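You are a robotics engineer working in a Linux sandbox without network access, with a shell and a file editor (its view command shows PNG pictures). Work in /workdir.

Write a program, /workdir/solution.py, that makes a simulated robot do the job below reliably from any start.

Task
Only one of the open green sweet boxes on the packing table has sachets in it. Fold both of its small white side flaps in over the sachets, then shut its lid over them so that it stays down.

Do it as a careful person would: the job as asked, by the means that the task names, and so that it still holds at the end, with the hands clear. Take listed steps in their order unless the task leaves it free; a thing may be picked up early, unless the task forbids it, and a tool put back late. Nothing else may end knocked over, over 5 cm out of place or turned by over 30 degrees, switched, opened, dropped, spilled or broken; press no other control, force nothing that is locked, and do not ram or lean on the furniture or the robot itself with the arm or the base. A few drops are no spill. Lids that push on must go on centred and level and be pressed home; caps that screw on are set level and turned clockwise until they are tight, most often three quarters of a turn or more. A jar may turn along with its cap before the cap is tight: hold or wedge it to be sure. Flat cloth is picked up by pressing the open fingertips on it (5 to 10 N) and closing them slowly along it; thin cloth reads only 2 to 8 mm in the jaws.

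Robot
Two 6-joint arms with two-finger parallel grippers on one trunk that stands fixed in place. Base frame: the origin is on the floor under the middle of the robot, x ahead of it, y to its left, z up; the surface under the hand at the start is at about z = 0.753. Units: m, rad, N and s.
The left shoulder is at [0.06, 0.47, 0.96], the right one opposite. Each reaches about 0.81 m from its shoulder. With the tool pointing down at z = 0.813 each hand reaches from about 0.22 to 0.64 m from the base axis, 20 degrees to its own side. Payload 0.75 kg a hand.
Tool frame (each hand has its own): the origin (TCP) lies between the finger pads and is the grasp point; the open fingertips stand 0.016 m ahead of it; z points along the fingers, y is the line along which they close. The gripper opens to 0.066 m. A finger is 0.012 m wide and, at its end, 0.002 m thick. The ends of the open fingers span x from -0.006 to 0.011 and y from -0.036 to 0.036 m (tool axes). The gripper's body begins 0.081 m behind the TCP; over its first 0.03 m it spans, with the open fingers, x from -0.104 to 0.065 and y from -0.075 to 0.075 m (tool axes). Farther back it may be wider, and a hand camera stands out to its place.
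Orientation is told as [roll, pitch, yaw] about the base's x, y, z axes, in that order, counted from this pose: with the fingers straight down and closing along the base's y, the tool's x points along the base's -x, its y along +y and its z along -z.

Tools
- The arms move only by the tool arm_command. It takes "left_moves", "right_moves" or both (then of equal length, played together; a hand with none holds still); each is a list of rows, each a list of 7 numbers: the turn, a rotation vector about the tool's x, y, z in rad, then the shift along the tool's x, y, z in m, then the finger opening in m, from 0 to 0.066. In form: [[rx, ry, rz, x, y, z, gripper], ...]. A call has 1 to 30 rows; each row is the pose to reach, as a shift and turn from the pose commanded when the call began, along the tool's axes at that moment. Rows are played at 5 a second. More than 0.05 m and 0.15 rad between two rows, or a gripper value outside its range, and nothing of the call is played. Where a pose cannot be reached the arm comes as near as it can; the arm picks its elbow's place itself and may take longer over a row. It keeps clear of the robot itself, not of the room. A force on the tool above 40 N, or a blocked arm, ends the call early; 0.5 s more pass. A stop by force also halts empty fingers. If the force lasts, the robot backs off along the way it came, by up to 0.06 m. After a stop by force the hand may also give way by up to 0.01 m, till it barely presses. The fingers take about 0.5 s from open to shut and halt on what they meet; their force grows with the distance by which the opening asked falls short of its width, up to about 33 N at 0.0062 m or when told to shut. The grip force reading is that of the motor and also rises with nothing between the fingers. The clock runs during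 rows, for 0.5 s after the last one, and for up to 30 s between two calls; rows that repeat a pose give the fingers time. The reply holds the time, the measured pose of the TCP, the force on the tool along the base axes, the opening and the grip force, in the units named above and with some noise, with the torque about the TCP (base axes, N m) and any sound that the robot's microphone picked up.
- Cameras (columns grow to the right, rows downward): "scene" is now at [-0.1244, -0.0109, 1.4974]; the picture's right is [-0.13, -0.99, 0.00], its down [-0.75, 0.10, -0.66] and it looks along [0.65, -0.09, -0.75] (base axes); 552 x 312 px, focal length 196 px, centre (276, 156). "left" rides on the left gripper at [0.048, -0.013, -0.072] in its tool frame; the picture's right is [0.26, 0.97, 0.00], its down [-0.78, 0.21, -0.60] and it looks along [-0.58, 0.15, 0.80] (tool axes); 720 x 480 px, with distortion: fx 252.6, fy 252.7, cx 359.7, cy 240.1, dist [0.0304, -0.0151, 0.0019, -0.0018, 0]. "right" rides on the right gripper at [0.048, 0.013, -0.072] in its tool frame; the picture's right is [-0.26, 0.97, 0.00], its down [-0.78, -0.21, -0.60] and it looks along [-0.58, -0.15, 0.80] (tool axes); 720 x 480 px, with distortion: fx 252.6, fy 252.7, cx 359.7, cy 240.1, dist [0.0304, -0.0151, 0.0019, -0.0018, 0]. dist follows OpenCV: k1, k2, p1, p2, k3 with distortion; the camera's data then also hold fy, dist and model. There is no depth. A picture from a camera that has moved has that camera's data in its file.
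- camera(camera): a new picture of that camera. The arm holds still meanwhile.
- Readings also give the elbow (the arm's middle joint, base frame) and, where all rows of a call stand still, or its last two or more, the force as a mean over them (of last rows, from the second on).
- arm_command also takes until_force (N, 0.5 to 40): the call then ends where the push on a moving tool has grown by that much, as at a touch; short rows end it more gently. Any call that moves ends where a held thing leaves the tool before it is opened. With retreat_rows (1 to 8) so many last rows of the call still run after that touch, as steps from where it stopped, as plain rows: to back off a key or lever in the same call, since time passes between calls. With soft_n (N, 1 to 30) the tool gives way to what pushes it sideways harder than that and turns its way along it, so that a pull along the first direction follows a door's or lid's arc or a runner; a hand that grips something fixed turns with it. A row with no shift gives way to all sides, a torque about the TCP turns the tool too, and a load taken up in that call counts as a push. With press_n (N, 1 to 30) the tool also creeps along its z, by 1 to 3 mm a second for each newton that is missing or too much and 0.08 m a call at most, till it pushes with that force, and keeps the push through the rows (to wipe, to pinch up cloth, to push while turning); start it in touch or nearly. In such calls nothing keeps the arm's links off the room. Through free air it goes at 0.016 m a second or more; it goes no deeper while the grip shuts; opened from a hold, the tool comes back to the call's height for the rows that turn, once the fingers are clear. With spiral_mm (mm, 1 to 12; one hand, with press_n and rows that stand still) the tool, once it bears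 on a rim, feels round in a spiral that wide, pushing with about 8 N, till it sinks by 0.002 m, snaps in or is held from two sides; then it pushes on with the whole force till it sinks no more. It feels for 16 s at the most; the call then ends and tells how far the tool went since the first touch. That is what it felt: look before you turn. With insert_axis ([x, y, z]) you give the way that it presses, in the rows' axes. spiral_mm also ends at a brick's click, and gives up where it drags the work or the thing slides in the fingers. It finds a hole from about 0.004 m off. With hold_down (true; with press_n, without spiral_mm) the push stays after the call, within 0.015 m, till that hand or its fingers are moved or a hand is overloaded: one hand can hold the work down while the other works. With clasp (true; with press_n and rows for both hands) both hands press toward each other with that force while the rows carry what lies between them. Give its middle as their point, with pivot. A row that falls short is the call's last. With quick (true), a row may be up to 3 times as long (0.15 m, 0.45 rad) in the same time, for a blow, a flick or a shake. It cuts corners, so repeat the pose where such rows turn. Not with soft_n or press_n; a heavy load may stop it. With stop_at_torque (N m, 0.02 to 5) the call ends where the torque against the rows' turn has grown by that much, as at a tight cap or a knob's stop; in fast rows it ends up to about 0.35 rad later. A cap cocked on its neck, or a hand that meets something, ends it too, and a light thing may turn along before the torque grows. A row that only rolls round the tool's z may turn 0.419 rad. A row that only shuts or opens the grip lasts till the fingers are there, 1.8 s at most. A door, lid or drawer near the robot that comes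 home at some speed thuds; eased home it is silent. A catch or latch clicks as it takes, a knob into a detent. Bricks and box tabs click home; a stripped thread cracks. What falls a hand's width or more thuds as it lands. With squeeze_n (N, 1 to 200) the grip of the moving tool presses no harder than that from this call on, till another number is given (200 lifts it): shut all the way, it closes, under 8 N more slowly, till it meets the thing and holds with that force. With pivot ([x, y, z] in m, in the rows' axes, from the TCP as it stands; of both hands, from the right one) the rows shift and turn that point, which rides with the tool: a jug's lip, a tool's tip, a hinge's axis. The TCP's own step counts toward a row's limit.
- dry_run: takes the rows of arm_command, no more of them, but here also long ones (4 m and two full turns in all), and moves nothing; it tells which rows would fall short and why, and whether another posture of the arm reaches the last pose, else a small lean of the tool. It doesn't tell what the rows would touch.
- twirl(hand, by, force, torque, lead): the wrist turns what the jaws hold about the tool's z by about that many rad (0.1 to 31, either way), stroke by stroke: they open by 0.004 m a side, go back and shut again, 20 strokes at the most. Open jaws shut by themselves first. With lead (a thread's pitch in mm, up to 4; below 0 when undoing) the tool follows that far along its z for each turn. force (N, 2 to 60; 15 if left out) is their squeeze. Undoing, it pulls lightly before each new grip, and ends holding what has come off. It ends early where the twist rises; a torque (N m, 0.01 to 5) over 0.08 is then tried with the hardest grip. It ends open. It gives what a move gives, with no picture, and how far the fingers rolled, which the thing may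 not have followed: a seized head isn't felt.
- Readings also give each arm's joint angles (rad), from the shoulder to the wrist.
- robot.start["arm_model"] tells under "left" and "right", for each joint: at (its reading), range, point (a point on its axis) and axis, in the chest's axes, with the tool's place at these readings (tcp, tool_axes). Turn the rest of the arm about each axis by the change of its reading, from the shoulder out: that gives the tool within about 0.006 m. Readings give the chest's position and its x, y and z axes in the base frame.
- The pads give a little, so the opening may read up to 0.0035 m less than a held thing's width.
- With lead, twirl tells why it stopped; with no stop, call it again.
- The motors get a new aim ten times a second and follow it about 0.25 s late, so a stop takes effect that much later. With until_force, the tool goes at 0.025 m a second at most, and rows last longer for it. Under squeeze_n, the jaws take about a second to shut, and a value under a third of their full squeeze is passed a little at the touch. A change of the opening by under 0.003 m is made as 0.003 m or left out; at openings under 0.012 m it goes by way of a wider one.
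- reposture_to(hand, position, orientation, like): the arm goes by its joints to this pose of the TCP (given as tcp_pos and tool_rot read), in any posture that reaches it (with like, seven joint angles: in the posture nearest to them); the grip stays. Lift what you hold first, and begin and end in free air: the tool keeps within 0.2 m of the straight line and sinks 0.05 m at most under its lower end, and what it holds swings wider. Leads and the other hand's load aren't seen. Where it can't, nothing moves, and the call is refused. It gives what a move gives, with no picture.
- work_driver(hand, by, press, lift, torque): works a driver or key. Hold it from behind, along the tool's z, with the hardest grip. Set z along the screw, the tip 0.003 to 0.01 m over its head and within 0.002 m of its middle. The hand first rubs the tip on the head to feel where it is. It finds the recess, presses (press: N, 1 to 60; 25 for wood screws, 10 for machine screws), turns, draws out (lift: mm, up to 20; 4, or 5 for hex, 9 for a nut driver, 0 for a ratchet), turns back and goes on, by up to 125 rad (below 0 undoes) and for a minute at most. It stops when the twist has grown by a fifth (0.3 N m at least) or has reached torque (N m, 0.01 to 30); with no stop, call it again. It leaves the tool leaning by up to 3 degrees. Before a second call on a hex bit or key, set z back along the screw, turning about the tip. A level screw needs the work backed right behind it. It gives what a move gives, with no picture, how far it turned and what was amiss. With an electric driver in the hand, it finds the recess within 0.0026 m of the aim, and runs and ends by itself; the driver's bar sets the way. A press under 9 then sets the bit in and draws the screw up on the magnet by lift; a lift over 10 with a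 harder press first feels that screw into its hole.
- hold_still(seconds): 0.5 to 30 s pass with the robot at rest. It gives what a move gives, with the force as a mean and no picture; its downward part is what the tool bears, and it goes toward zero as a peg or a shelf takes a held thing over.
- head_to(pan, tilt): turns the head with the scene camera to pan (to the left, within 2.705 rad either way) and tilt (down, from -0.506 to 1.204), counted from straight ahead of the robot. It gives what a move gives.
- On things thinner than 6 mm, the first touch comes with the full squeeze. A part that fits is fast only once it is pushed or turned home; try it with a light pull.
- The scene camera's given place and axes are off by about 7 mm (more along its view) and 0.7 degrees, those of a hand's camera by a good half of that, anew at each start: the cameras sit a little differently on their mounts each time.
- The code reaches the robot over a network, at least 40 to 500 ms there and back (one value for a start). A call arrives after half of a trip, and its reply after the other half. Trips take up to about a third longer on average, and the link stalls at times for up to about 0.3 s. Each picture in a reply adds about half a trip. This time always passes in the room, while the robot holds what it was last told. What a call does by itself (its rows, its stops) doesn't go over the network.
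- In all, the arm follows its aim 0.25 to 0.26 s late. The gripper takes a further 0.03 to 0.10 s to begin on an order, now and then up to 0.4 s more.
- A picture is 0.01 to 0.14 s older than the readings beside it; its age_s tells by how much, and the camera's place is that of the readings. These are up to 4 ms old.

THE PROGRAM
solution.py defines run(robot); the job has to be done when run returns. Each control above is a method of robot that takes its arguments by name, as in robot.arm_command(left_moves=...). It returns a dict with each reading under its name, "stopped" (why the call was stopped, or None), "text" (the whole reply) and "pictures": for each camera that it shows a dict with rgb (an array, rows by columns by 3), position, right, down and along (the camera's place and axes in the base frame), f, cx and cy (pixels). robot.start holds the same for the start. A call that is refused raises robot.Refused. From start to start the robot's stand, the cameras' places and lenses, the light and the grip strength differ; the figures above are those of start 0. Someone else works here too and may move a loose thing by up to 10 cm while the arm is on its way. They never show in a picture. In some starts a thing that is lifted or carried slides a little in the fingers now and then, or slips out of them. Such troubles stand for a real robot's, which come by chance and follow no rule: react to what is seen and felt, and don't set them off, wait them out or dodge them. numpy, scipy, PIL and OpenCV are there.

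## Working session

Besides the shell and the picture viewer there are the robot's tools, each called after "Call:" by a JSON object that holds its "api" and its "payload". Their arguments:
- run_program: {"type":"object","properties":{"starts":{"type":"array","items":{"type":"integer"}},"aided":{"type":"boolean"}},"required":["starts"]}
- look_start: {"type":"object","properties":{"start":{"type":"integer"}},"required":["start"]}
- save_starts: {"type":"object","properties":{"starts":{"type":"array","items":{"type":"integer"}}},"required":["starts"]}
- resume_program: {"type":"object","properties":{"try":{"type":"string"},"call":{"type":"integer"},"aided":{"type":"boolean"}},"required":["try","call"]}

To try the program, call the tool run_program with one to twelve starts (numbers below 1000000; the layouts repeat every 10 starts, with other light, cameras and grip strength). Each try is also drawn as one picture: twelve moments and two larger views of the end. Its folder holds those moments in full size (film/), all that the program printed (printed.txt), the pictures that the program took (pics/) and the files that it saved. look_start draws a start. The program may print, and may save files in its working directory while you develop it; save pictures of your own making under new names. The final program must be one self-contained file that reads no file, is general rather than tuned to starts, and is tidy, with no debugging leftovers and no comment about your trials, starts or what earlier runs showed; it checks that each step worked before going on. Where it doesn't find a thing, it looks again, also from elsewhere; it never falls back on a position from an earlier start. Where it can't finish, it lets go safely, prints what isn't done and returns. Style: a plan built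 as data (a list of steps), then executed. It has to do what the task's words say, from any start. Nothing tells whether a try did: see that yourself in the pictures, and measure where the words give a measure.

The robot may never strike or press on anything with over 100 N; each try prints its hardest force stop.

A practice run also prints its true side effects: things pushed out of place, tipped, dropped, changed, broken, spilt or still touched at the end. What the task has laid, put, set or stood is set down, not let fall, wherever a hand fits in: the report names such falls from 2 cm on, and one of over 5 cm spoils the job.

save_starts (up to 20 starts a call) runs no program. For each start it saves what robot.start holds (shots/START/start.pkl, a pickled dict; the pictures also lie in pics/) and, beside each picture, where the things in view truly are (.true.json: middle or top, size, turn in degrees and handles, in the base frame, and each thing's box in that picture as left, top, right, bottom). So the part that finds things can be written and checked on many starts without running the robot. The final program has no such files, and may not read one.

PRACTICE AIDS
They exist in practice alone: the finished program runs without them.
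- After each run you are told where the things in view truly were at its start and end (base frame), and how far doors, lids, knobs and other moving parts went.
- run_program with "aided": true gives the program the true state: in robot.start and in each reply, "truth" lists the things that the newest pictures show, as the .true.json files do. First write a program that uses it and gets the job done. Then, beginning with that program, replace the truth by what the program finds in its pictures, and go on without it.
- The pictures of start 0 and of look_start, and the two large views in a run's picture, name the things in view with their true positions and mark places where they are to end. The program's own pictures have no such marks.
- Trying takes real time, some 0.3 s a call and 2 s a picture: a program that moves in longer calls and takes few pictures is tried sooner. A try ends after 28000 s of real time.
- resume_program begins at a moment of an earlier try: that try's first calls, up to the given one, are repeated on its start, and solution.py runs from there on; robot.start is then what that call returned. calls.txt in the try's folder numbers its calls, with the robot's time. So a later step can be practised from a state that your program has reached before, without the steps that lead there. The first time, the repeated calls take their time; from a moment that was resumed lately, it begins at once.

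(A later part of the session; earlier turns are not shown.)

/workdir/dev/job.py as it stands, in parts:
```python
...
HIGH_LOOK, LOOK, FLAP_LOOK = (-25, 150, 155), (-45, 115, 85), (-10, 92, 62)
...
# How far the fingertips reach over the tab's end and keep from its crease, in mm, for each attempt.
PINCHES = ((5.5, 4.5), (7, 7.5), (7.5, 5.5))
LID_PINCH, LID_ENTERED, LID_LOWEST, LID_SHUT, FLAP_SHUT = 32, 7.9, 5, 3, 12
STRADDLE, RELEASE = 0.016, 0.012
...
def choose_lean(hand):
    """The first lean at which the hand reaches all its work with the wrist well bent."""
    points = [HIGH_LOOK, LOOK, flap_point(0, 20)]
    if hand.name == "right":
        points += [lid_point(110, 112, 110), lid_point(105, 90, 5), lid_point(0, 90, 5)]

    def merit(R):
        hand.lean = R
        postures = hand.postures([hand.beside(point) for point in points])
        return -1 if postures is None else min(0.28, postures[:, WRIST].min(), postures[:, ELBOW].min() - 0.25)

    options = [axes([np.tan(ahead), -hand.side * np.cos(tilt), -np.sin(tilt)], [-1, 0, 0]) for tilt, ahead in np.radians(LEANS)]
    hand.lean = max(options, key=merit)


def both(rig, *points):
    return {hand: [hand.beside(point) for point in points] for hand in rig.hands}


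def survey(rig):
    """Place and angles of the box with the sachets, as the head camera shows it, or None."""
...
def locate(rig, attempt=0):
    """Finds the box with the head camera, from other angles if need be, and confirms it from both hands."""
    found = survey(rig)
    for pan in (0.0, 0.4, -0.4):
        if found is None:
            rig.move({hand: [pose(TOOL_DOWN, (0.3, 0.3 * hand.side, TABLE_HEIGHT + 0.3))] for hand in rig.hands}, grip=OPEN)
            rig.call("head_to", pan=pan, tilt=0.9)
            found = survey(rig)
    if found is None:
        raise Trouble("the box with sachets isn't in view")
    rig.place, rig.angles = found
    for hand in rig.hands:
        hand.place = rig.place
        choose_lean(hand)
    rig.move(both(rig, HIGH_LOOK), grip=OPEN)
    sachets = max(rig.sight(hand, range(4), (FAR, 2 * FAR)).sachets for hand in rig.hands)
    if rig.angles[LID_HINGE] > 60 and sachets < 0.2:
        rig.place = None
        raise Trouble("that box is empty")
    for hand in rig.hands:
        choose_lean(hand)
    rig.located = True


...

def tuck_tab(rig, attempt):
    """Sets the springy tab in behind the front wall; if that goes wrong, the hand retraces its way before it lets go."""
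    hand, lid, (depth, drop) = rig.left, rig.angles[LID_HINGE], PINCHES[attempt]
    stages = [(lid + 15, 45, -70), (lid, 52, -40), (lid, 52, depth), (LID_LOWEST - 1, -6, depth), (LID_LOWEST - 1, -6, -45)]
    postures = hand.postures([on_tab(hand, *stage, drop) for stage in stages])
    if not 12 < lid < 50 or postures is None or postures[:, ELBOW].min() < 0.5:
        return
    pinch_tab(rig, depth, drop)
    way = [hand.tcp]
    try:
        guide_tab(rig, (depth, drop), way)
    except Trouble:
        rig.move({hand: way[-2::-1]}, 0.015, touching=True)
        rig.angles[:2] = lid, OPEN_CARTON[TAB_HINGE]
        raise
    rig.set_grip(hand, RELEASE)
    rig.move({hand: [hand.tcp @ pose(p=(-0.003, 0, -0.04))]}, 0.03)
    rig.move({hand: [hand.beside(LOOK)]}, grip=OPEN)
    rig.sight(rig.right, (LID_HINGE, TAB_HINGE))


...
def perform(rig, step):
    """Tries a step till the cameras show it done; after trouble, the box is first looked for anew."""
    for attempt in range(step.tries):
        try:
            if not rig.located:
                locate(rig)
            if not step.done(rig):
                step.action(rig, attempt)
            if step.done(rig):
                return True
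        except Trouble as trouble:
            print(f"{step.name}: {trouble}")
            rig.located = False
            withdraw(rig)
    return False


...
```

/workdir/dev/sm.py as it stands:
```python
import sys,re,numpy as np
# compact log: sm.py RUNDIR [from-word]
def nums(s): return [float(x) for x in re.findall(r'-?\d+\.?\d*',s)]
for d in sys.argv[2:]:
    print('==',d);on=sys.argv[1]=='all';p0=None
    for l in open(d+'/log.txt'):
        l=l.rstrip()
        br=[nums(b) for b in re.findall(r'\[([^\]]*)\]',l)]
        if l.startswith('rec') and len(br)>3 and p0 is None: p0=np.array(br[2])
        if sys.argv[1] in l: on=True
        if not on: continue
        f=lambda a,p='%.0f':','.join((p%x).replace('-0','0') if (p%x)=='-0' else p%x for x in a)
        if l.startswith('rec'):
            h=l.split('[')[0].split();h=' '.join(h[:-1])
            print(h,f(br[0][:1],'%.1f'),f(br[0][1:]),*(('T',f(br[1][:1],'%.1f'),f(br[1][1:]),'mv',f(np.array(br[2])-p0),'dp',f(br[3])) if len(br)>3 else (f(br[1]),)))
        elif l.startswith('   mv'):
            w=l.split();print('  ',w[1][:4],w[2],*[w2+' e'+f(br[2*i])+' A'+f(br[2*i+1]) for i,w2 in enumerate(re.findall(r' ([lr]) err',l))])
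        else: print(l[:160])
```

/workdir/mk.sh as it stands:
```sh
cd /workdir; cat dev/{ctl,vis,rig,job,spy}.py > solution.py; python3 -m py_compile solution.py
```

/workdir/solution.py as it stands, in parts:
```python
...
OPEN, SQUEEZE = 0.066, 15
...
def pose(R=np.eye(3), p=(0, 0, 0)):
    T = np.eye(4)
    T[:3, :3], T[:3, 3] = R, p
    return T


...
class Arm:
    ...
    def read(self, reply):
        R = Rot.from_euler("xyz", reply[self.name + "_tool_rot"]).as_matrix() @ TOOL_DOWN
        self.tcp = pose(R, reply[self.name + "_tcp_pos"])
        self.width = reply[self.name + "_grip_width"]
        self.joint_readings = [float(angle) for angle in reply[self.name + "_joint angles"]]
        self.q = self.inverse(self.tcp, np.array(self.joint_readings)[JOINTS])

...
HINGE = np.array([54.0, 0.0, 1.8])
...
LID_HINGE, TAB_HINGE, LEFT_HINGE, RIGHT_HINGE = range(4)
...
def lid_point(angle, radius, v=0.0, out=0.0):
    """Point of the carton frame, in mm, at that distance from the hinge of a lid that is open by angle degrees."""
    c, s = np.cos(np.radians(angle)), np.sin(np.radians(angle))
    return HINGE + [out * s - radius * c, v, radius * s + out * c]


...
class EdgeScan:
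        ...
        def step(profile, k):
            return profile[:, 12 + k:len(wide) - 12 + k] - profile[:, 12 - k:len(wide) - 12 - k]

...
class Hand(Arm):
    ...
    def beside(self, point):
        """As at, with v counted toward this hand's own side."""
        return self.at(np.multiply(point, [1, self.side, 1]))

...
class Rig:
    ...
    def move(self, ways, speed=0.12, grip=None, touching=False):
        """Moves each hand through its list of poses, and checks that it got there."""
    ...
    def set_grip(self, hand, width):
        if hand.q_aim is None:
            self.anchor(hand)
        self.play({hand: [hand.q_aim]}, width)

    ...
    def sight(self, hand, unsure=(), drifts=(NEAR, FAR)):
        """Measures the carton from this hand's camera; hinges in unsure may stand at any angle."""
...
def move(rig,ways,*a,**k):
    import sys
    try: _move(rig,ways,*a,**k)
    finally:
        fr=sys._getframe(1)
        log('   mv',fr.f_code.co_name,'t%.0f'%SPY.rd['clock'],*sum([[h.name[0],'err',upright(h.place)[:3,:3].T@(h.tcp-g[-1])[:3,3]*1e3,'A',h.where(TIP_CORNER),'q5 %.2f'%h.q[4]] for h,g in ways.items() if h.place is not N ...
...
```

```bash
cd /workdir && python3 - <<'E'
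s=open('dev/job.py').read()
s=s.replace("PINCHES = ((5.5, 4.5),","PINCHES = ((5.5, 5),")
s=s.replace("= 32, 7.9, 5, 3, 12","= 32, 8.3, 5, 3, 12")
s=s.replace("lid_point(105, 90, 5), lid_point(0, 90, 5)]","lid_point(105, 90, 5), lid_point(0, 90, 5), HINGE]")
s=s.replace('''def tuck_tab(rig, attempt):''','''def leave_tab(rig):
    """Draws the left fingers off the tab, while the right fingertips hold the light box down at its hinge."""
    left, right = rig.hands
    rig.set_grip(left, RELEASE)
    rig.move({right: [right.beside(lid_point(0, 0, 20, 35))]}, grip=0)
    rig.move({right: [right.beside(lid_point(0, 2, 0, height)) for height in (8, -5.5)]}, 0.03, touching=True)
    rig.move({left: [left.tcp @ pose(p=(-0.003, 0, -0.04))]}, 0.03)
    rig.move({right: [pose(p=(0, 0, 0.03)) @ right.tcp]}, 0.04, touching=True)
    rig.move(both(rig, LOOK), grip=OPEN)


def tuck_tab(rig, attempt):''')
s=s.replace('''    rig.set_grip(hand, RELEASE)
    rig.move({hand: [hand.tcp @ pose(p=(-0.003, 0, -0.04))]}, 0.03)
    rig.move({hand: [hand.beside(LOOK)]}, grip=OPEN)
    rig.sight(rig.right, (LID_HINGE, TAB_HINGE))
''','''    leave_tab(rig)
    rig.sight(rig.right, (LID_HINGE, TAB_HINGE))
''')
s=s.replace('''and confirms it from both hands."""
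    found = survey(rig)''','''and confirms it from both hands."""
    if rig.located:
        return
    found = survey(rig)''')
s=s.replace('''            if not rig.located:
                locate(rig)
            if not step.done(rig):''','''            locate(rig)
            if attempt == 0 or not step.done(rig):''')
open('dev/job.py','w').write(s)
E
cat dev/{ctl,vis,rig,job,spy,inj}.py > solution.py; python3 -m py_compile solution.py
```

```text
(no output)
```

Call:
{"api": "run_program", "payload": {"starts": [3,7,12,13,14,15], "aided": true}}

```text
start 3: the program ran to its end; ended at 192 s after 79 calls; force stops 0; side effects: none; picture: runs/022_start3/film.png
truly, at the start (base frame, m): left packed box left dust flap middle [0.43, 0.055, 0.83], turned to 60.0 degrees (shut 0.0, open 150.0); left packed box right dust flap middle [0.404, -0.074, 0.83], turned to 60.0 degrees (shut 0.0, open 150.0); left packed box lid middle [0.465, -0.019, 0.874], turned to 88.0 degrees (shut 0.0, open 115.0); left packed box tuck flap middle [0.457, -0.018, 0.933], turned to 62.1 degrees (shut 10.0, open 80.0); right packed box tuck flap middle [0.425, -0.238, 0.81], turned to 10.0 degrees (shut 10.0, open 80.0); right packed box left dust flap middle [0.452, -0.163, 0.819], turned to -0.0 degrees (shut 0.0, open 150.0); right packed box lid middle [0.473, -0.219, 0.82], turned to -0.0 degrees (shut 0.0, open 115.0); packed sweet box middle [0.472, -0.219, 0.786], turned -68.0 degrees; packed sweet box middle [0.414, -0.009, 0.786], turned -101.0 degrees; sweet sachet middle [0.416, -0.01, 0.776], turned -11.0 degrees; sweet sachet middle [0.416, -0.01, 0.77], turned -11.0 degrees; sweet sachet middle [0.416, 0.0, 0.764], turned -11.0 degrees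; sweet sachet middle [0.415, 0.01, 0.758], turned -11.0 degrees; tape roll middle [0.539, -0.426, 0.825], turned -162.0 degrees; sweet sachet middle [0.59, -0.269, 0.756], turned 151.0 degrees; tape dispenser middle [0.51, -0.435, 0.799], turned -72.0 degrees
truly, at the end (base frame, m): left packed box left dust flap middle [0.43, 0.04, 0.819], turned to -0.0 degrees (shut 0.0, open 150.0); left packed box right dust flap middle [0.405, -0.076, 0.819], turned to -0.0 degrees (shut 0.0, open 150.0); left packed box lid middle [0.415, -0.017, 0.82], turned to -0.0 degrees (shut 0.0, open 115.0); right packed box left dust flap middle [0.452, -0.163, 0.819], turned to -0.0 degrees (shut 0.0, open 150.0); right packed box tuck flap middle [0.425, -0.238, 0.81], turned to 10.0 degrees (shut 10.0, open 80.0); right packed box lid middle [0.473, -0.219, 0.82], turned to -0.0 degrees (shut 0.0, open 115.0); left packed box tuck flap middle [0.365, -0.006, 0.81], turned to 9.9 degrees (shut 10.0, open 80.0); packed sweet box middle [0.472, -0.219, 0.786], turned -68.0 degrees; packed sweet box middle [0.415, -0.017, 0.786], turned -102.0 degrees; tuck flap middle [0.464, 0.305, 0.754], turned to -0.3 degrees (shut 0.0, open 90.0); tuck flap middle [0.465, 0.309, 0.755], turned to -0.3 degrees (shut 0.0, open 90.0); tuck flap middle [0.412, 0.355, 0.76], turned to -0.0 degrees (shut 0.0, open 90.0); tuck flap middle [0.427, 0.354, 0.756], turned to 0.0 degrees (shut 0.0, open 90.0); tuck flap middle [0.432, 0.362, 0.759], turned to 0.0 degrees (shut 0.0, open 90.0); lid panel middle [0.463, 0.357, 0.754], turned to 0.4 degrees (shut 0.0, open 90.0); lid panel middle [0.465, 0.36, 0.756], turned to 0.8 degrees (shut 0.0, open 90.0)
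truly, parts that move: left packed box left dust flap turns from 0 (shut) to 150 (open) degrees: 60 at the start, -0 to 60 on the way, -0 at the end; left packed box right dust flap turns from 0 (shut) to 150 (open) degrees: 60 at the start, -0 to 60 on the way, -0 at the end; left packed box lid turns from 0 (shut) to 115 (open) degrees: 88 at the start, -0 to 88 on the way, -0 at the end; left packed box tuck flap turns from 10 (shut) to 80 (open) degrees: 62.1 at the start, 2.1 to 62.1 on the way, 9.9 at the end; right packed box tuck flap turns from 10 (shut) to 80 (open) degrees: 10 at the start, 10 to 10 on the way, 10 at the end; right packed box left dust flap turns from 0 (shut) to 150 (open) degrees: -0 at the start, -0 to -0 on the way, -0 at the end; right packed box lid turns from 0 (shut) to 115 (open) degrees: -0 at the start, -0 to -0 on the way, -0 at the end; tuck flap turns from 0 (shut) to 90 (open) degrees: -0.3 at the start, -0.3 to -0.3 on the way, -0.3 at the end

start 7: the program ran to its end; ended at 195 s after 73 calls; force stops 0; side effects: none; picture: runs/022_start7/film.png
truly, at the start (base frame, m): left packed box left dust flap middle [0.395, 0.047, 0.818], turned to 60.0 degrees (shut 0.0, open 150.0); left packed box right dust flap middle [0.37, -0.081, 0.818], turned to 60.0 degrees (shut 0.0, open 150.0); left packed box lid middle [0.431, -0.026, 0.862], turned to 88.0 degrees (shut 0.0, open 115.0); left packed box tuck flap middle [0.423, -0.025, 0.921], turned to 62.1 degrees (shut 10.0, open 80.0); right packed box left dust flap middle [0.419, -0.17, 0.807], turned to -0.0 degrees (shut 0.0, open 150.0); right packed box lid middle [0.441, -0.225, 0.808], turned to -0.0 degrees (shut 0.0, open 115.0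); right packed box tuck flap middle [0.393, -0.246, 0.799], turned to 10.0 degrees (shut 10.0, open 80.0); packed sweet box middle [0.44, -0.226, 0.775], turned -67.0 degrees; packed sweet box middle [0.38, -0.017, 0.775], turned -101.0 degrees; sweet sachet middle [0.382, -0.017, 0.764], turned -11.0 degrees; sweet sachet middle [0.382, -0.007, 0.753], turned -11.0 degrees; sweet sachet middle [0.381, 0.003, 0.747], turned -11.0 degrees; sweet sachet middle [0.382, -0.017, 0.758], turned -11.0 degrees; tuck flap middle [0.427, 0.299, 0.742], turned to -0.3 degrees (shut 0.0, open 90.0); tuck flap middle [0.427, 0.302, 0.743], turned to -0.3 degrees (shut 0.0, open 90.0); sweet sachet middle [0.559, -0.275, 0.745], turned 151.0 degrees
truly, at the end (base frame, m): left packed box left dust flap middle [0.426, 0.032, 0.807], turned to -0.0 degrees (shut 0.0, open 150.0); left packed box right dust flap middle [0.396, -0.083, 0.807], turned to -0.0 degrees (shut 0.0, open 150.0); left packed box lid middle [0.409, -0.025, 0.809], turned to 1.2 degrees (shut 0.0, open 115.0); right packed box left dust flap middle [0.419, -0.17, 0.807], turned to -0.0 degrees (shut 0.0, open 150.0); right packed box tuck flap middle [0.393, -0.246, 0.799], turned to 10.0 degrees (shut 10.0, open 80.0); right packed box lid middle [0.441, -0.225, 0.808], turned to -0.0 degrees (shut 0.0, open 115.0); packed sweet box middle [0.44, -0.226, 0.775], turned -67.0 degrees; left packed box tuck flap middle [0.351, -0.01, 0.804], turned to 58.2 degrees (shut 10.0, open 80.0); packed sweet box middle [0.408, -0.025, 0.775], turned -105.0 degrees; tuck flap middle [0.427, 0.299, 0.742], turned to -0.3 degrees (shut 0.0, open 90.0); tuck flap middle [0.427, 0.302, 0.743], turned to -0.3 degrees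 (shut 0.0, open 90.0); tuck flap middle [0.374, 0.348, 0.749], turned to -0.0 degrees (shut 0.0, open 90.0); tuck flap middle [0.389, 0.347, 0.745], turned to 0.0 degrees (shut 0.0, open 90.0); sweet sachet middle [0.631, 0.201, 0.745], turned -168.0 degrees; tuck flap middle [0.394, 0.355, 0.747], turned to 0.0 degrees (shut 0.0, open 90.0); lid panel middle [0.427, 0.354, 0.744], turned to 0.8 degrees (shut 0.0, open 90.0)
truly, parts that move: left packed box left dust flap turns from 0 (shut) to 150 (open) degrees: 60 at the start, -0 to 60 on the way, -0 at the end; left packed box right dust flap turns from 0 (shut) to 150 (open) degrees: 60 at the start, -0 to 60 on the way, -0 at the end; left packed box lid turns from 0 (shut) to 115 (open) degrees: 88 at the start, 0.4 to 88 on the way, 1.2 at the end; left packed box tuck flap turns from 10 (shut) to 80 (open) degrees: 62.1 at the start, -0.5 to 80 on the way, 58.2 at the end; right packed box left dust flap turns from 0 (shut) to 150 (open) degrees: -0 at the start, -0 to -0 on the way, -0 at the end; right packed box lid turns from 0 (shut) to 115 (open) degrees: -0 at the start, -0 to -0 on the way, -0 at the end; right packed box tuck flap turns from 10 (shut) to 80 (open) degrees: 10 at the start, 10 to 10 on the way, 10 at the end; tuck flap turns from 0 (shut) to 90 (open) degrees: -0.3 at the start, -0.3 to -0.3 on the way, -0.3 at the end

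start 12: the program ran to its end; ended at 111 s after 52 calls; force stops 0; side effects: none; picture: runs/022_start12/film.png
truly, at the start (base frame, m): left packed box left dust flap middle [0.427, 0.022, 0.835], turned to 60.0 degrees (shut 0.0, open 150.0); left packed box right dust flap middle [0.403, -0.107, 0.835], turned to 60.0 degrees (shut 0.0, open 150.0); left packed box lid middle [0.463, -0.052, 0.879], turned to 88.0 degrees (shut 0.0, open 115.0); left packed box tuck flap middle [0.455, -0.05, 0.939], turned to 62.1 degrees (shut 10.0, open 80.0); right packed box left dust flap middle [0.452, -0.195, 0.824], turned to -0.0 degrees (shut 0.0, open 150.0); right packed box tuck flap middle [0.425, -0.271, 0.816], turned to 10.0 degrees (shut 10.0, open 80.0); right packed box lid middle [0.473, -0.251, 0.826], turned to -0.0 degrees (shut 0.0, open 115.0); packed sweet box middle [0.412, -0.042, 0.792], turned -101.0 degrees; sweet sachet middle [0.414, -0.042, 0.781], turned -10.0 degrees; packed sweet box middle [0.473, -0.251, 0.792], turned -67.0 degrees; sweet sachet middle [0.414, -0.042, 0.776], turned -10.0 degrees; sweet sachet middle [0.414, -0.032, 0.77], turned -10.0 degrees; sweet sachet middle [0.413, -0.022, 0.764], turned -10.0 degrees; tuck flap middle [0.406, 0.322, 0.766], turned to -0.0 degrees (shut 0.0, open 90.0); upper dust flap middle [0.345, 0.349, 0.761], turned to 0.0 degrees (shut 0.0, open 90.0); tuck flap middle [0.459, 0.273, 0.76], turned to -0.3 degrees (shut 0.0, open 90.0)
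truly, at the end (base frame, m): left packed box left dust flap middle [0.428, 0.013, 0.824], turned to -0.0 degrees (shut 0.0, open 150.0); left packed box right dust flap middle [0.409, -0.104, 0.824], turned to -0.0 degrees (shut 0.0, open 150.0); left packed box lid middle [0.416, -0.045, 0.826], turned to -0.0 degrees (shut 0.0, open 115.0); right packed box left dust flap middle [0.452, -0.195, 0.824], turned to -0.0 degrees (shut 0.0, open 150.0); right packed box tuck flap middle [0.425, -0.271, 0.816], turned to 10.0 degrees (shut 10.0, open 80.0); right packed box lid middle [0.473, -0.251, 0.826], turned to -0.0 degrees (shut 0.0, open 115.0); left packed box tuck flap middle [0.365, -0.037, 0.816], turned to 9.9 degrees (shut 10.0, open 80.0); packed sweet box middle [0.473, -0.251, 0.792], turned -67.0 degrees; packed sweet box middle [0.416, -0.045, 0.792], turned -99.0 degrees; tuck flap middle [0.459, 0.273, 0.76], turned to -0.3 degrees (shut 0.0, open 90.0); tuck flap middle [0.459, 0.277, 0.76], turned to -0.3 degrees (shut 0.0, open 90.0); tuck flap middle [0.406, 0.322, 0.766], turned to -0.0 degrees (shut 0.0, open 90.0); tuck flap middle [0.421, 0.322, 0.762], turned to 0.0 degrees (shut 0.0, open 90.0); tuck flap middle [0.426, 0.329, 0.765], turned to 0.0 degrees (shut 0.0, open 90.0); lid panel middle [0.459, 0.328, 0.761], turned to 0.8 degrees (shut 0.0, open 90.0); sweet sachet middle [0.551, 0.32, 0.77], turned 40.0 degrees
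truly, parts that move: left packed box left dust flap turns from 0 (shut) to 150 (open) degrees: 60 at the start, -0 to 60 on the way, -0 at the end; left packed box right dust flap turns from 0 (shut) to 150 (open) degrees: 60 at the start, -0 to 60 on the way, -0 at the end; left packed box lid turns from 0 (shut) to 115 (open) degrees: 88 at the start, -0 to 88 on the way, -0 at the end; left packed box tuck flap turns from 10 (shut) to 80 (open) degrees: 62.1 at the start, 3.9 to 62.1 on the way, 9.9 at the end; right packed box left dust flap turns from 0 (shut) to 150 (open) degrees: -0 at the start, -0 to -0 on the way, -0 at the end; right packed box tuck flap turns from 10 (shut) to 80 (open) degrees: 10 at the start, 10 to 10 on the way, 10 at the end; right packed box lid turns from 0 (shut) to 115 (open) degrees: -0 at the start, -0 to -0 on the way, -0 at the end; tuck flap turns from 0 (shut) to 90 (open) degrees: -0 at the start, -0 to -0 on the way, -0 at the end

start 13: the program ran to its end; ended at 125 s after 54 calls; force stops 0; side effects: none; picture: runs/022_start13/film.png
truly, at the start (base frame, m): left packed box left dust flap middle [0.43, 0.055, 0.822], turned to 60.0 degrees (shut 0.0, open 150.0); left packed box right dust flap middle [0.404, -0.074, 0.822], turned to 60.0 degrees (shut 0.0, open 150.0); left packed box lid middle [0.465, -0.019, 0.866], turned to 88.0 degrees (shut 0.0, open 115.0); left packed box tuck flap middle [0.457, -0.018, 0.925], turned to 62.1 degrees (shut 10.0, open 80.0); right packed box left dust flap middle [0.452, -0.163, 0.811], turned to -0.0 degrees (shut 0.0, open 150.0); right packed box tuck flap middle [0.425, -0.238, 0.802], turned to 10.0 degrees (shut 10.0, open 80.0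); right packed box lid middle [0.473, -0.219, 0.812], turned to -0.0 degrees (shut 0.0, open 115.0); packed sweet box middle [0.414, -0.009, 0.778], turned -101.0 degrees; sweet sachet middle [0.416, -0.01, 0.768], turned -11.0 degrees; sweet sachet middle [0.416, -0.01, 0.762], turned -11.0 degrees; sweet sachet middle [0.416, 0.0, 0.756], turned -11.0 degrees; packed sweet box middle [0.472, -0.219, 0.778], turned -68.0 degrees; sweet sachet middle [0.415, 0.01, 0.75], turned -11.0 degrees; tuck flap middle [0.412, 0.355, 0.752], turned to -0.0 degrees (shut 0.0, open 90.0); tuck flap middle [0.464, 0.305, 0.746], turned to -0.3 degrees (shut 0.0, open 90.0); tuck flap middle [0.465, 0.309, 0.747], turned to -0.3 degrees (shut 0.0, open 90.0)
truly, at the end (base frame, m): left packed box left dust flap middle [0.437, 0.041, 0.811], turned to -0.0 degrees (shut 0.0, open 150.0); left packed box right dust flap middle [0.408, -0.074, 0.811], turned to -0.0 degrees (shut 0.0, open 150.0); left packed box lid middle [0.421, -0.016, 0.813], turned to 1.3 degrees (shut 0.0, open 115.0); right packed box left dust flap middle [0.452, -0.163, 0.811], turned to -0.0 degrees (shut 0.0, open 150.0); right packed box tuck flap middle [0.425, -0.238, 0.802], turned to 10.0 degrees (shut 10.0, open 80.0); right packed box lid middle [0.473, -0.219, 0.812], turned to -0.0 degrees (shut 0.0, open 115.0); left packed box tuck flap middle [0.363, -0.001, 0.808], turned to 58.8 degrees (shut 10.0, open 80.0); packed sweet box middle [0.472, -0.219, 0.778], turned -68.0 degrees; packed sweet box middle [0.42, -0.016, 0.778], turned -104.0 degrees; tuck flap middle [0.464, 0.305, 0.746], turned to -0.3 degrees (shut 0.0, open 90.0); tuck flap middle [0.465, 0.309, 0.747], turned to -0.3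 degrees (shut 0.0, open 90.0); tuck flap middle [0.412, 0.355, 0.752], turned to -0.0 degrees (shut 0.0, open 90.0); tuck flap middle [0.427, 0.354, 0.749], turned to 0.0 degrees (shut 0.0, open 90.0); lid panel middle [0.465, 0.36, 0.748], turned to 0.8 degrees (shut 0.0, open 90.0); sweet sachet middle [0.557, 0.351, 0.756], turned 40.0 degrees; sweet sachet middle [0.667, 0.206, 0.748], turned -168.0 degrees
truly, parts that move: left packed box left dust flap turns from 0 (shut) to 150 (open) degrees: 60 at the start, -0 to 60 on the way, -0 at the end; left packed box right dust flap turns from 0 (shut) to 150 (open) degrees: 60 at the start, -0 to 60 on the way, -0 at the end; left packed box lid turns from 0 (shut) to 115 (open) degrees: 88 at the start, 0.2 to 88 on the way, 1.3 at the end; left packed box tuck flap turns from 10 (shut) to 80 (open) degrees: 62.1 at the start, 9 to 80 on the way, 58.8 at the end; right packed box left dust flap turns from 0 (shut) to 150 (open) degrees: -0 at the start, -0 to -0 on the way, -0 at the end; right packed box tuck flap turns from 10 (shut) to 80 (open) degrees: 10 at the start, 10 to 10 on the way, 10 at the end; right packed box lid turns from 0 (shut) to 115 (open) degrees: -0 at the start, -0 to -0 on the way, -0 at the end; tuck flap turns from 0 (shut) to 90 (open) degrees: -0 at the start, -0 to -0 on the way, -0 at the end

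start 14: the program ran to its end; ended at 165 s after 75 calls; force stops 0; side effects: none; picture: runs/022_start14/film.png
truly, at the start (base frame, m): left packed box left dust flap middle [0.398, 0.125, 0.82], turned to 60.0 degrees (shut 0.0, open 150.0); left packed box right dust flap middle [0.378, -0.005, 0.82], turned to 60.0 degrees (shut 0.0, open 150.0); left packed box lid middle [0.437, 0.052, 0.864], turned to 88.0 degrees (shut 0.0, open 115.0); right packed box left dust flap middle [0.431, -0.091, 0.809], turned to -0.0 degrees (shut 0.0, open 150.0); right packed box tuck flap middle [0.407, -0.168, 0.8], turned to 10.0 degrees (shut 10.0, open 80.0); right packed box lid middle [0.454, -0.146, 0.81], turned to -0.0 degrees (shut 0.0, open 115.0); packed sweet box middle [0.385, 0.06, 0.776], turned -98.0 degrees; sweet sachet middle [0.388, 0.06, 0.766], turned -8.0 degrees; packed sweet box middle [0.454, -0.146, 0.776], turned -65.0 degrees; sweet sachet middle [0.388, 0.06, 0.76], turned -8.0 degrees; sweet sachet middle [0.387, 0.07, 0.754], turned -8.0 degrees; sweet sachet middle [0.386, 0.08, 0.748], turned -8.0 degrees; tuck flap middle [0.42, 0.377, 0.744], turned to -0.3 degrees (shut 0.0, open 90.0); tuck flap middle [0.42, 0.381, 0.745], turned to -0.3 degrees (shut 0.0, open 90.0); tuck flap middle [0.365, 0.424, 0.75], turned to -0.0 degrees (shut 0.0, open 90.0); tuck flap middle [0.38, 0.424, 0.746], turned to 0.0 degrees (shut 0.0, open 90.0)
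truly, at the end (base frame, m): left packed box left dust flap middle [0.403, 0.108, 0.809], turned to -0.0 degrees (shut 0.0, open 150.0); left packed box right dust flap middle [0.381, -0.009, 0.809], turned to -0.0 degrees (shut 0.0, open 150.0); left packed box lid middle [0.39, 0.05, 0.81], turned to -0.0 degrees (shut 0.0, open 115.0); right packed box left dust flap middle [0.431, -0.091, 0.809], turned to -0.0 degrees (shut 0.0, open 150.0); right packed box tuck flap middle [0.407, -0.168, 0.8], turned to 10.0 degrees (shut 10.0, open 80.0); right packed box lid middle [0.454, -0.146, 0.81], turned to -0.0 degrees (shut 0.0, open 115.0); left packed box tuck flap middle [0.339, 0.059, 0.8], turned to 10.0 degrees (shut 10.0, open 80.0); packed sweet box middle [0.454, -0.146, 0.776], turned -65.0 degrees; packed sweet box middle [0.389, 0.05, 0.776], turned -101.0 degrees; tuck flap middle [0.42, 0.377, 0.744], turned to -0.3 degrees (shut 0.0, open 90.0); tuck flap middle [0.42, 0.381, 0.745], turned to -0.3 degrees (shut 0.0, open 90.0); tuck flap middle [0.365, 0.424, 0.75], turned to -0.0 degrees (shut 0.0, open 90.0); tuck flap middle [0.38, 0.424, 0.746], turned to 0.0 degrees (shut 0.0, open 90.0); tuck flap middle [0.384, 0.431, 0.749], turned to 0.0 degrees (shut 0.0, open 90.0); lid panel middle [0.418, 0.432, 0.746], turned to 0.8 degrees (shut 0.0, open 90.0); sweet sachet middle [0.51, 0.427, 0.754], turned 42.0 degrees
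truly, parts that move: left packed box left dust flap turns from 0 (shut) to 150 (open) degrees: 60 at the start, -0 to 60 on the way, -0 at the end; left packed box right dust flap turns from 0 (shut) to 150 (open) degrees: 60 at the start, -0 to 60 on the way, -0 at the end; left packed box lid turns from 0 (shut) to 115 (open) degrees: 88 at the start, -0 to 88 on the way, -0 at the end; right packed box left dust flap turns from 0 (shut) to 150 (open) degrees: -0 at the start, -0 to -0 on the way, -0 at the end; right packed box tuck flap turns from 10 (shut) to 80 (open) degrees: 10 at the start, 10 to 10 on the way, 10 at the end; right packed box lid turns from 0 (shut) to 115 (open) degrees: -0 at the start, -0 to -0 on the way, -0 at the end; tuck flap turns from 0 (shut) to 90 (open) degrees: -0.3 at the start, -0.3 to -0.3 on the way, -0.3 at the end; tuck flap turns from 0 (shut) to 90 (open) degrees: -0.3 at the start, -0.3 to -0.3 on the way, -0.3 at the end

start 15: the program ran to its end; ended at 115 s after 55 calls; force stops 0; side effects: none; picture: runs/022_start15/film.png
truly, at the start (base frame, m): left packed box left dust flap middle [0.384, 0.045, 0.824], turned to 60.0 degrees (shut 0.0, open 150.0); left packed box right dust flap middle [0.35, -0.082, 0.824], turned to 60.0 degrees (shut 0.0, open 150.0); left packed box lid middle [0.414, -0.031, 0.868], turned to 88.0 degrees (shut 0.0, open 115.0); left packed box tuck flap middle [0.407, -0.029, 0.927], turned to 62.1 degrees (shut 10.0, open 80.0); right packed box left dust flap middle [0.393, -0.174, 0.813], turned to -0.0 degrees (shut 0.0, open 150.0); right packed box lid middle [0.41, -0.231, 0.814], turned to -0.0 degrees (shut 0.0, open 115.0); right packed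 box tuck flap middle [0.361, -0.247, 0.804], turned to 10.0 degrees (shut 10.0, open 80.0); packed sweet box middle [0.364, -0.018, 0.78], turned -105.0 degrees; sweet sachet middle [0.367, -0.019, 0.77], turned -15.0 degrees; packed sweet box middle [0.409, -0.231, 0.78], turned -71.0 degrees; sweet sachet middle [0.367, -0.019, 0.764], turned -15.0 degrees; sweet sachet middle [0.367, -0.009, 0.758], turned -15.0 degrees; sweet sachet middle [0.367, 0.001, 0.752], turned -15.0 degrees; tuck flap middle [0.434, 0.293, 0.748], turned to -0.3 degrees (shut 0.0, open 90.0); tuck flap middle [0.435, 0.297, 0.749], turned to -0.3 degrees (shut 0.0, open 90.0); tuck flap middle [0.385, 0.346, 0.754], turned to -0.0 degrees (shut 0.0, open 90.0)
truly, at the end (base frame, m): left packed box left dust flap middle [0.382, 0.044, 0.813], turned to -0.0 degrees (shut 0.0, open 150.0); left packed box right dust flap middle [0.352, -0.071, 0.813], turned to -0.0 degrees (shut 0.0, open 150.0); left packed box lid middle [0.365, -0.013, 0.814], turned to -0.0 degrees (shut 0.0, open 115.0); right packed box left dust flap middle [0.393, -0.174, 0.813], turned to -0.0 degrees (shut 0.0, open 150.0); right packed box tuck flap middle [0.361, -0.247, 0.804], turned to 10.0 degrees (shut 10.0, open 80.0); right packed box lid middle [0.41, -0.231, 0.814], turned to -0.0 degrees (shut 0.0, open 115.0); left packed box tuck flap middle [0.315, 0.0, 0.804], turned to 9.9 degrees (shut 10.0, open 80.0); packed sweet box middle [0.409, -0.231, 0.78], turned -71.0 degrees; packed sweet box middle [0.364, -0.013, 0.78], turned -105.0 degrees; tuck flap middle [0.434, 0.293, 0.748], turned to -0.3 degrees (shut 0.0, open 90.0); tuck flap middle [0.435, 0.297, 0.749], turned to -0.3 degrees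 (shut 0.0, open 90.0); tuck flap middle [0.385, 0.346, 0.754], turned to -0.0 degrees (shut 0.0, open 90.0); tuck flap middle [0.4, 0.344, 0.751], turned to 0.0 degrees (shut 0.0, open 90.0); tuck flap middle [0.405, 0.351, 0.753], turned to 0.0 degrees (shut 0.0, open 90.0); lid panel middle [0.438, 0.348, 0.75], turned to 0.8 degrees (shut 0.0, open 90.0); sweet sachet middle [0.529, 0.333, 0.758], turned 36.0 degrees
truly, parts that move: left packed box left dust flap turns from 0 (shut) to 150 (open) degrees: 60 at the start, -0 to 60 on the way, -0 at the end; left packed box right dust flap turns from 0 (shut) to 150 (open) degrees: 60 at the start, -0 to 60 on the way, -0 at the end; left packed box lid turns from 0 (shut) to 115 (open) degrees: 88 at the start, -0 to 88 on the way, -0 at the end; left packed box tuck flap turns from 10 (shut) to 80 (open) degrees: 62.1 at the start, 0.7 to 62.1 on the way, 9.9 at the end; right packed box left dust flap turns from 0 (shut) to 150 (open) degrees: -0 at the start, -0 to -0 on the way, -0 at the end; right packed box lid turns from 0 (shut) to 115 (open) degrees: -0 at the start, -0 to -0 on the way, -0 at the end; right packed box tuck flap turns from 10 (shut) to 80 (open) degrees: 10 at the start, 10 to 10 on the way, 10 at the end; tuck flap turns from 0 (shut) to 90 (open) degrees: -0.3 at the start, -0.3 to -0.3 on the way, -0.3 at the end
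```

```bash
cd /workdir && python3 dev/sm.py INJECT runs/022_start7 runs/022_start13 runs/022_start14
```

```text
== runs/022_start7
INJECT pinch off
INJECT shift [ 6.8 -1.5  0.   0. ]
   pinc t65 l e2,0,0 A-38,77,57
   pinc t66 l e0,0,1 A-41,64,58
   foll t70 l e-2,0,-2 A-44,64,50
rec10 r d4 e0.45 26.9 38,0,3 T 26.6 68,0,0 mv 11,0,44,-2 dp -2,-2,-41,2
rec10 r d22 e0.45 25.0 38,0,1 T 26.6 68,0,0 mv 11,0,44,-2 dp -4,2,-44,6
   tuck t77 l e0,0,-1 A-40,64,55
tuck the lid's tab in: the right camera doesn't show the box where it was
   with t82 l e0,0,0 A-30,113,60
   with t87 l e0,0,3 A-20,150,158
   with t89 r e0,1,3 A-20,-150,159
survey (array([ 1.5,  9.7, 10.6,  5.1]), array([31.8, 52. , -0. ,  0.2]))
   loca t103 l e-1,1,1 A-21,151,156 r e0,1,0 A-20,-150,156
rec12 l d22 e0.83 28.7 56,0,0 T 28.6 51,0,0 mv 26,-1,0,0 dp 4,-6,6,-1
rec13 r d22 e0.88 28.8 47,0,-1 T 28.6 51,0,0 mv 26,-1,0,0 dp -1,-2,6,-1
   pinc t113 l e1,0,1 A-45,110,52
rec14 l d4 e0.79 28.4 52,0,0 T 28.6 51,0,0 mv 26,-1,0,0 dp 0,-3,6,-1
   pinc t117 l e-1,0,0 A-47,86,50 r e0,0,0 A-40,-115,86
rec15 l d4 e0.75 28.5 52,0,0 T 28.6 51,0,0 mv 26,-1,0,0 dp 0,-4,6,-1
   pinc t121 l e1,0,0 A-45,77,51
   pinc t122 l e-1,0,0 A-47,62,51
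   foll t126 l e-2,0,-5 A-47,63,47
rec16 r d4 e0.82 27.8 35,0,0 T 28.0 39,0,0 mv 24,-1,0,0 dp 2,-4,6,-1
     arm_command ['heard: thud'] None
   foll t132 l e0,0,0 A-49,62,24
rec17 r d4 e0.84 17.6 -4,0,0 T 17.5 -6,0,0 mv 26,0,2,1 dp 1,-5,4,-2
   foll t138 l e2,0,3 A-50,62,9
rec18 r d4 e0.87 10.2 -1,0,0 T 9.9 -8,0,0 mv 26,0,1,1 dp 2,-5,5,-2
   foll t141 l e2,-1,5 A-49,62,9
rec19 r d4 e0.85 9.9 -2,0,0 T 9.6 -10,0,0 mv 26,0,0,1 dp 1,-5,6,-1
     arm_command ['heard: thud'] None
   leav t153 r e-1,-1,-2 A58,-21,35
   leav t156 r e1,1,8 A58,1,5
     arm_command ['heard: thud'] None
   leav t158 l e0,0,1 A-48,100,21
   leav t160 r e-1,0,-7 A57,1,27
   leav t165 l e0,1,1 A-40,116,86 r e1,0,0 A-39,-115,86
rec20 r d4 e0.83 1.4 54,0,0 T 0.8 56,0,0 mv 29,-8,0,-4 dp -3,1,6,2
not done: tuck the lid's tab in
   push t170 r e0,0,0 A-46,-115,47
   push t172 r e0,0,2 A-27,-5,29
   push t176 r e0,0,1 A-31,-5,2
   push t179 r e0,2,-2 A-41,-99,52
   push t180 r e-1,-1,0 A-41,-116,86
   pres t182 l e0,0,1 A-40,115,87 r e1,0,0 A-39,-116,86
rec21 l d4 e0.77 1.4 49,0,0 T 1.2 48,0,0 mv 28,-9,0,-4 dp 2,-1,6,0
rec22 r d4 e0.84 1.8 48,0,0 T 1.2 48,0,0 mv 28,-9,0,-4 dp 1,-1,6,0
done: press the lid shut
   with t192 l e-1,1,0 A-21,152,156
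   with t194 r e0,0,3 A-20,-150,158
== runs/022_start13
INJECT pinch off
INJECT shift [ 3.9 -0.6  0.   0. ]
   pinc t60 l e1,-1,0 A-42,76,53
   pinc t62 l e0,1,-1 A-43,65,52
   foll t66 l e0,0,-3 A-42,64,50
rec10 r d4 e0.85 24.6 39,0,-1 T 24.8 47,0,0 mv 3,-2,5,-2 dp -12,3,-8,3
   foll t72 l e0,0,0 A-49,64,26
rec11 r d4 e0.83 10.7 0,0,0 T 10.1 0,0,0 mv 2,-3,6,-2 dp -11,2,-9,4
   foll t76 l e1,0,1 A-48,64,23
rec12 r d4 e0.83 10.5 -1,0,0 T 10.2 -1,0,0 mv 1,-5,7,-4 dp -13,5,-10,4
   foll t79 l e1,0,1 A-49,64,19
rec13 r d4 e0.84 10.4 -2,0,0 T 10.2 -1,0,0 mv -1,-5,8,-5 dp -13,6,-11,4
   leav t85 r e0,-1,0 A59,-21,37
   leav t88 r e2,2,10 A59,2,7
   leav t90 l e0,0,0 A-46,102,26
   leav t92 r e0,0,-5 A59,2,28
   leav t97 l e0,-1,0 A-40,114,86 r e-1,-1,1 A-40,-116,86
rec14 r d4 e0.78 1.3 49,0,0 T 0.8 56,0,0 mv 7,-6,0,-3 dp -14,9,-3,4
not done: tuck the lid's tab in
   push t102 r e1,1,2 A-46,-114,50
   push t104 r e-1,-2,-2 A-28,-8,25
   push t108 r e0,1,2 A-31,-4,3
   push t110 r e-1,2,-1 A-42,-98,53
   push t111 r e-1,-1,0 A-41,-116,85
   pres t112 l e0,-1,1 A-40,114,86 r e1,1,1 A-39,-114,86
rec15 l d4 e0.72 1.8 48,0,0 T 1.3 49,0,0 mv 6,-7,0,-2 dp -8,7,-3,2
rec16 r d4 e0.82 1.8 49,0,0 T 1.3 49,0,0 mv 6,-7,0,-2 dp -9,6,-3,3
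done: press the lid shut
   with t123 l e0,0,0 A-20,151,155
   with t125 r e2,-1,4 A-18,-151,159
== runs/022_start14
INJECT pinch off
INJECT shift [ 5.  -0.7  0.   0. ]
   pinc t56 l e1,-1,0 A-41,76,55
   pinc t58 l e1,-1,-1 A-41,63,54
   pinc t59 l e-1,0,-2 A-43,64,53
   pinc t60 l e0,0,-2 A-41,64,53
   foll t63 l e-2,2,-4 A-44,66,49
rec10 r d4 e0.49 25.5 38,0,8 T 24.9 57,0,0 mv 9,2,23,-1 dp -4,5,-28,3
rec10 r d22 e0.50 25.6 38,0,9 T 24.9 57,0,0 mv 9,2,23,-1 dp -1,14,-35,5
   tuck t69 l e0,0,-1 A-42,64,53
tuck the lid's tab in: the right camera doesn't show the box where it was
   with t73 l e-1,-1,-1 A-32,112,61
   with t77 l e-2,0,1 A-22,150,156
   with t78 r e-1,1,3 A-20,-149,159
survey (array([-10.1,   7.7,   8.9,   2.7]), array([30.5, 52. , -0.1,  0.5]))
   loca t91 l e-1,0,0 A-21,150,155 r e0,0,2 A-20,-150,158
rec12 l d22 e0.84 28.1 52,0,0 T 28.1 52,0,0 mv 13,3,0,1 dp 0,0,5,1
rec13 r d22 e0.85 28.2 48,0,1 T 28.1 52,0,0 mv 13,3,0,1 dp -2,-1,-2,0
   pinc t100 l e-2,1,2 A-48,111,52
rec14 l d4 e0.76 28.3 51,0,0 T 28.1 52,0,0 mv 13,3,0,1 dp -5,0,-2,0
   pinc t104 l e0,0,-2 A-46,85,48 r e1,-2,0 A-39,-117,85
rec15 l d4 e0.76 28.0 53,0,0 T 28.1 52,0,0 mv 13,3,0,1 dp -5,0,-2,1
   pinc t106 l e2,0,-1 A-44,78,49
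   pinc t108 l e1,-1,0 A-46,61,50
   foll t111 l e0,0,-2 A-44,62,50
rec16 r d4 e0.84 29.1 40,0,1 T 29.3 37,0,0 mv 12,4,0,1 dp -5,0,-2,0
     arm_command ['heard: thud'] None
   foll t117 l e2,0,1 A-48,62,24
rec17 r d4 e0.85 16.6 -4,0,0 T 16.6 -7,0,0 mv 14,3,1,2 dp -5,0,-3,0
   foll t121 l e2,0,1 A-49,62,9
rec18 r d4 e0.84 9.0 -3,0,0 T 8.6 -8,0,0 mv 14,3,0,2 dp -6,0,-2,0
   foll t123 l e2,0,2 A-49,62,9
rec19 r d4 e0.84 8.9 -3,0,0 T 8.5 -8,0,0 mv 14,4,1,2 dp -6,0,-3,0
   leav t129 r e1,1,-1 A60,-20,36
   leav t131 r e-2,1,6 A55,1,3
     arm_command ['heard: thud, thud'] None
   leav t133 l e0,-1,-2 A-48,100,19
   leav t135 r e-2,-3,-12 A51,-1,19
   leav t140 l e0,0,1 A-39,115,86 r e-4,1,-1 A-44,-114,84
rec20 r d4 e0.80 0.8 -3,0,0 T -0.0 0,0,0 mv 4,-8,0,-2 dp -3,7,-2,2
done: tuck the lid's tab in
   push t144 r e1,3,4 A-46,-112,50
   push t146 r e0,-2,-2 A-27,-8,24
   push t150 r e2,-1,4 A-29,-6,5
   push t152 r e1,-1,-3 A-40,-101,51
   push t154 r e0,0,0 A-40,-115,86
   pres t154 l e2,0,2 A-38,115,88 r e-1,-1,0 A-41,-116,85
rec21 l d4 e0.71 -0.4 -3,9,-2 T -0.0 0,0,0 mv 3,-10,0,-2 dp 1,5,-2,1
rec22 r d4 e0.75 -0.5 -3,2,-2 T -0.0 0,0,0 mv 3,-10,0,-2 dp 0,6,-2,1
done: press the lid shut
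   with t164 l e0,2,4 A-20,152,159
   with t165 r e-1,-1,2 A-20,-151,157
```

```bash
cd /workdir && python3 dev/sm.py follow runs/022_start3 runs/022_start12 runs/022_start15 | grep -v -e push -e with -e pres
```

```text
== runs/022_start3
   foll t72 l e-1,0,-3 A-43,64,49
INJECT blind in pinch
   tuck t74 l e0,0,-1 A-43,64,49
tuck the lid's tab in: injected
survey (array([-4.5, 20.6, -1.1,  1. ]), array([29.3, 52. ,  0.2, -0.4]))
   loca t98 l e1,0,2 A-19,150,157 r e0,0,1 A-19,-150,157
rec11 l d22 e0.82 28.0 48,-3,0 T 28.1 51,0,0 mv 2,1,0,0 dp 0,3,-3,2
rec12 r d22 e0.86 28.2 44,-3,0 T 28.1 51,0,0 mv 2,1,0,0 dp -6,1,-4,1
   pinc t107 l e0,0,1 A-47,109,52
rec13 l d4 e0.74 27.9 45,1,0 T 28.1 51,0,0 mv 2,1,0,0 dp -9,2,-4,2
   pinc t111 l e0,0,-2 A-47,86,48 r e-1,0,2 A-40,-115,87
rec14 l d4 e0.73 27.8 52,0,0 T 28.1 51,0,0 mv 2,1,0,0 dp -9,2,-4,2
   pinc t114 l e2,-1,1 A-44,76,50
   pinc t116 l e1,-1,-1 A-45,62,49
   pinc t118 l e0,1,-1 A-47,64,49
   foll t122 l e-2,1,-4 A-46,63,48
rec15 r d4 e0.83 28.5 37,0,0 T 28.8 39,0,0 mv 2,1,0,0 dp -8,3,-4,2
     arm_command ['heard: thud'] None
   foll t128 l e0,0,-1 A-48,63,22
rec16 r d4 e0.84 16.8 -3,0,1 T 16.7 -5,0,0 mv 5,2,0,3 dp -9,2,-4,1
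   foll t132 l e1,1,3 A-50,63,11
rec17 r d4 e0.86 10.3 -6,0,1 T 9.9 -6,0,0 mv 4,2,0,2 dp -9,2,-5,1
   foll t136 l e2,0,5 A-50,63,10
rec18 r d4 e0.87 10.1 -2,0,1 T 9.7 -8,0,0 mv 4,2,0,2 dp -9,2,-4,1
   leav t142 r e0,0,-2 A59,-21,35
   leav t145 r e2,2,7 A60,2,4
     arm_command ['heard: thud, thud'] None
   leav t147 l e1,0,1 A-46,100,22
   leav t149 r e-1,-1,-10 A58,2,23
   leav t154 l e-1,0,0 A-41,115,85 r e0,0,-1 A-39,-116,84
rec19 r d4 e0.81 0.6 -2,0,1 T -0.0 0,0,0 mv 1,-8,0,-1 dp -9,8,-4,3
done: tuck the lid's tab in
INJECT blind at end
survey (array([-5.2, 15. , -1.1, -0. ]), array([ 0. , -1.6,  0.1,  1.1]))
   loca t185 l e0,0,1 A-20,150,156 r e2,0,0 A-18,-150,156
rec21 l d22 e0.71 -1.3 -2,0,2 T -0.0 0,0,0 mv 1,-8,0,-1 dp 4,4,-4,2
rec22 r d22 e0.80 -0.6 -2,0,4 T -0.0 0,0,0 mv 1,-8,0,-1 dp -6,4,-5,2
== runs/022_start12
   foll t60 l e0,0,-3 A-43,64,50
rec10 r d4 e0.79 27.8 38,0,1 T 28.2 39,0,0 mv 1,-1,0,-1 dp -2,3,-2,0
     arm_command ['heard: thud'] None
   foll t66 l e0,0,0 A-48,64,26
rec11 r d4 e0.82 16.7 -3,0,0 T 16.8 -6,0,0 mv 1,-3,2,-1 dp -3,4,-4,0
   foll t70 l e-1,0,0 A-52,64,11
rec12 r d4 e0.80 8.4 -3,0,0 T 8.1 -6,0,0 mv 0,-3,2,-1 dp -2,4,-4,0
   leav t75 r e0,-1,-1 A60,-21,36
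   leav t78 r e1,2,8 A58,1,4
     arm_command ['heard: thud, thud'] None
   leav t80 l e0,-1,1 A-53,102,22
   leav t82 r e-1,0,-6 A56,2,26
   leav t87 l e0,0,1 A-40,116,86 r e-1,0,0 A-41,-116,85
rec13 r d4 e0.69 -2.1 -3,0,1 T -0.0 0,0,0 mv 4,-2,0,1 dp -2,3,-2,0
done: tuck the lid's tab in
rec14 l d4 e0.69 -2.7 -3,-1,-2 T -0.0 0,0,0 mv 3,-3,0,1 dp -1,2,-2,0
rec15 r d4 e0.69 -2.7 -3,1,1 T -0.0 0,0,0 mv 3,-3,0,1 dp -2,2,-2,0
== runs/022_start15
   foll t60 l e0,0,0 A-43,64,53
rec10 r d4 e0.84 32.1 39,0,0 T 32.2 34,0,0 mv -1,5,0,0 dp -2,-1,-4,0
     arm_command ['heard: thud'] None
   foll t65 l e1,0,-1 A-47,64,25
rec11 r d4 e0.86 19.2 -5,0,-1 T 19.2 -8,0,0 mv -2,5,3,1 dp -2,-1,-6,-1
   foll t70 l e1,0,1 A-50,64,8
rec12 r d4 e0.81 10.3 -2,0,-1 T 10.0 -9,0,0 mv -3,5,3,0 dp -2,0,-6,-1
   foll t72 l e1,0,1 A-50,64,8
rec13 r d4 e0.80 10.3 -1,0,-1 T 10.0 -9,0,0 mv -3,5,3,0 dp -2,0,-6,-1
   leav t77 r e1,0,2 A60,-20,38
   leav t80 r e-2,1,6 A56,2,2
   leav t82 l e3,1,0 A-50,104,18
   leav t84 r e0,-1,-7 A55,1,25
   leav t88 l e-1,0,-1 A-41,115,84 r e-1,1,1 A-40,-113,85
rec14 r d4 e0.84 5.0 -4,0,-1 T 4.8 -4,0,0 mv 0,6,0,0 dp -2,-1,-4,0
done: tuck the lid's tab in
rec15 l d4 e0.76 -0.9 -4,0,-1 T -0.0 0,0,0 mv 0,5,0,0 dp -2,0,-4,0
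rec16 r d4 e0.79 0.8 -4,0,-1 T -0.0 0,0,0 mv 0,5,0,0 dp -2,0,-4,0
```

```bash
cd /workdir && python3 - <<'E'
s=open('dev/job.py').read()
s=s.replace("PINCHES = ((5.5, 5), (7, 7.5), (7.5, 5.5))","PINCHES = ((5.5, 5.5), (7, 6.5), (7.5, 5.5))")
s=s.replace("rig.move({right: [pose(p=(0, 0, 0.03)) @ right.tcp]}, 0.04, touching=True)","rig.move({right: [pose(p=(0, 0, 0.035)) @ right.tcp, right.beside(lid_point(0, 30, 50, 65))]}, 0.05, touching=True)")
open('dev/job.py','w').write(s)
E
bash mk.sh
```

```text
(no output)
```

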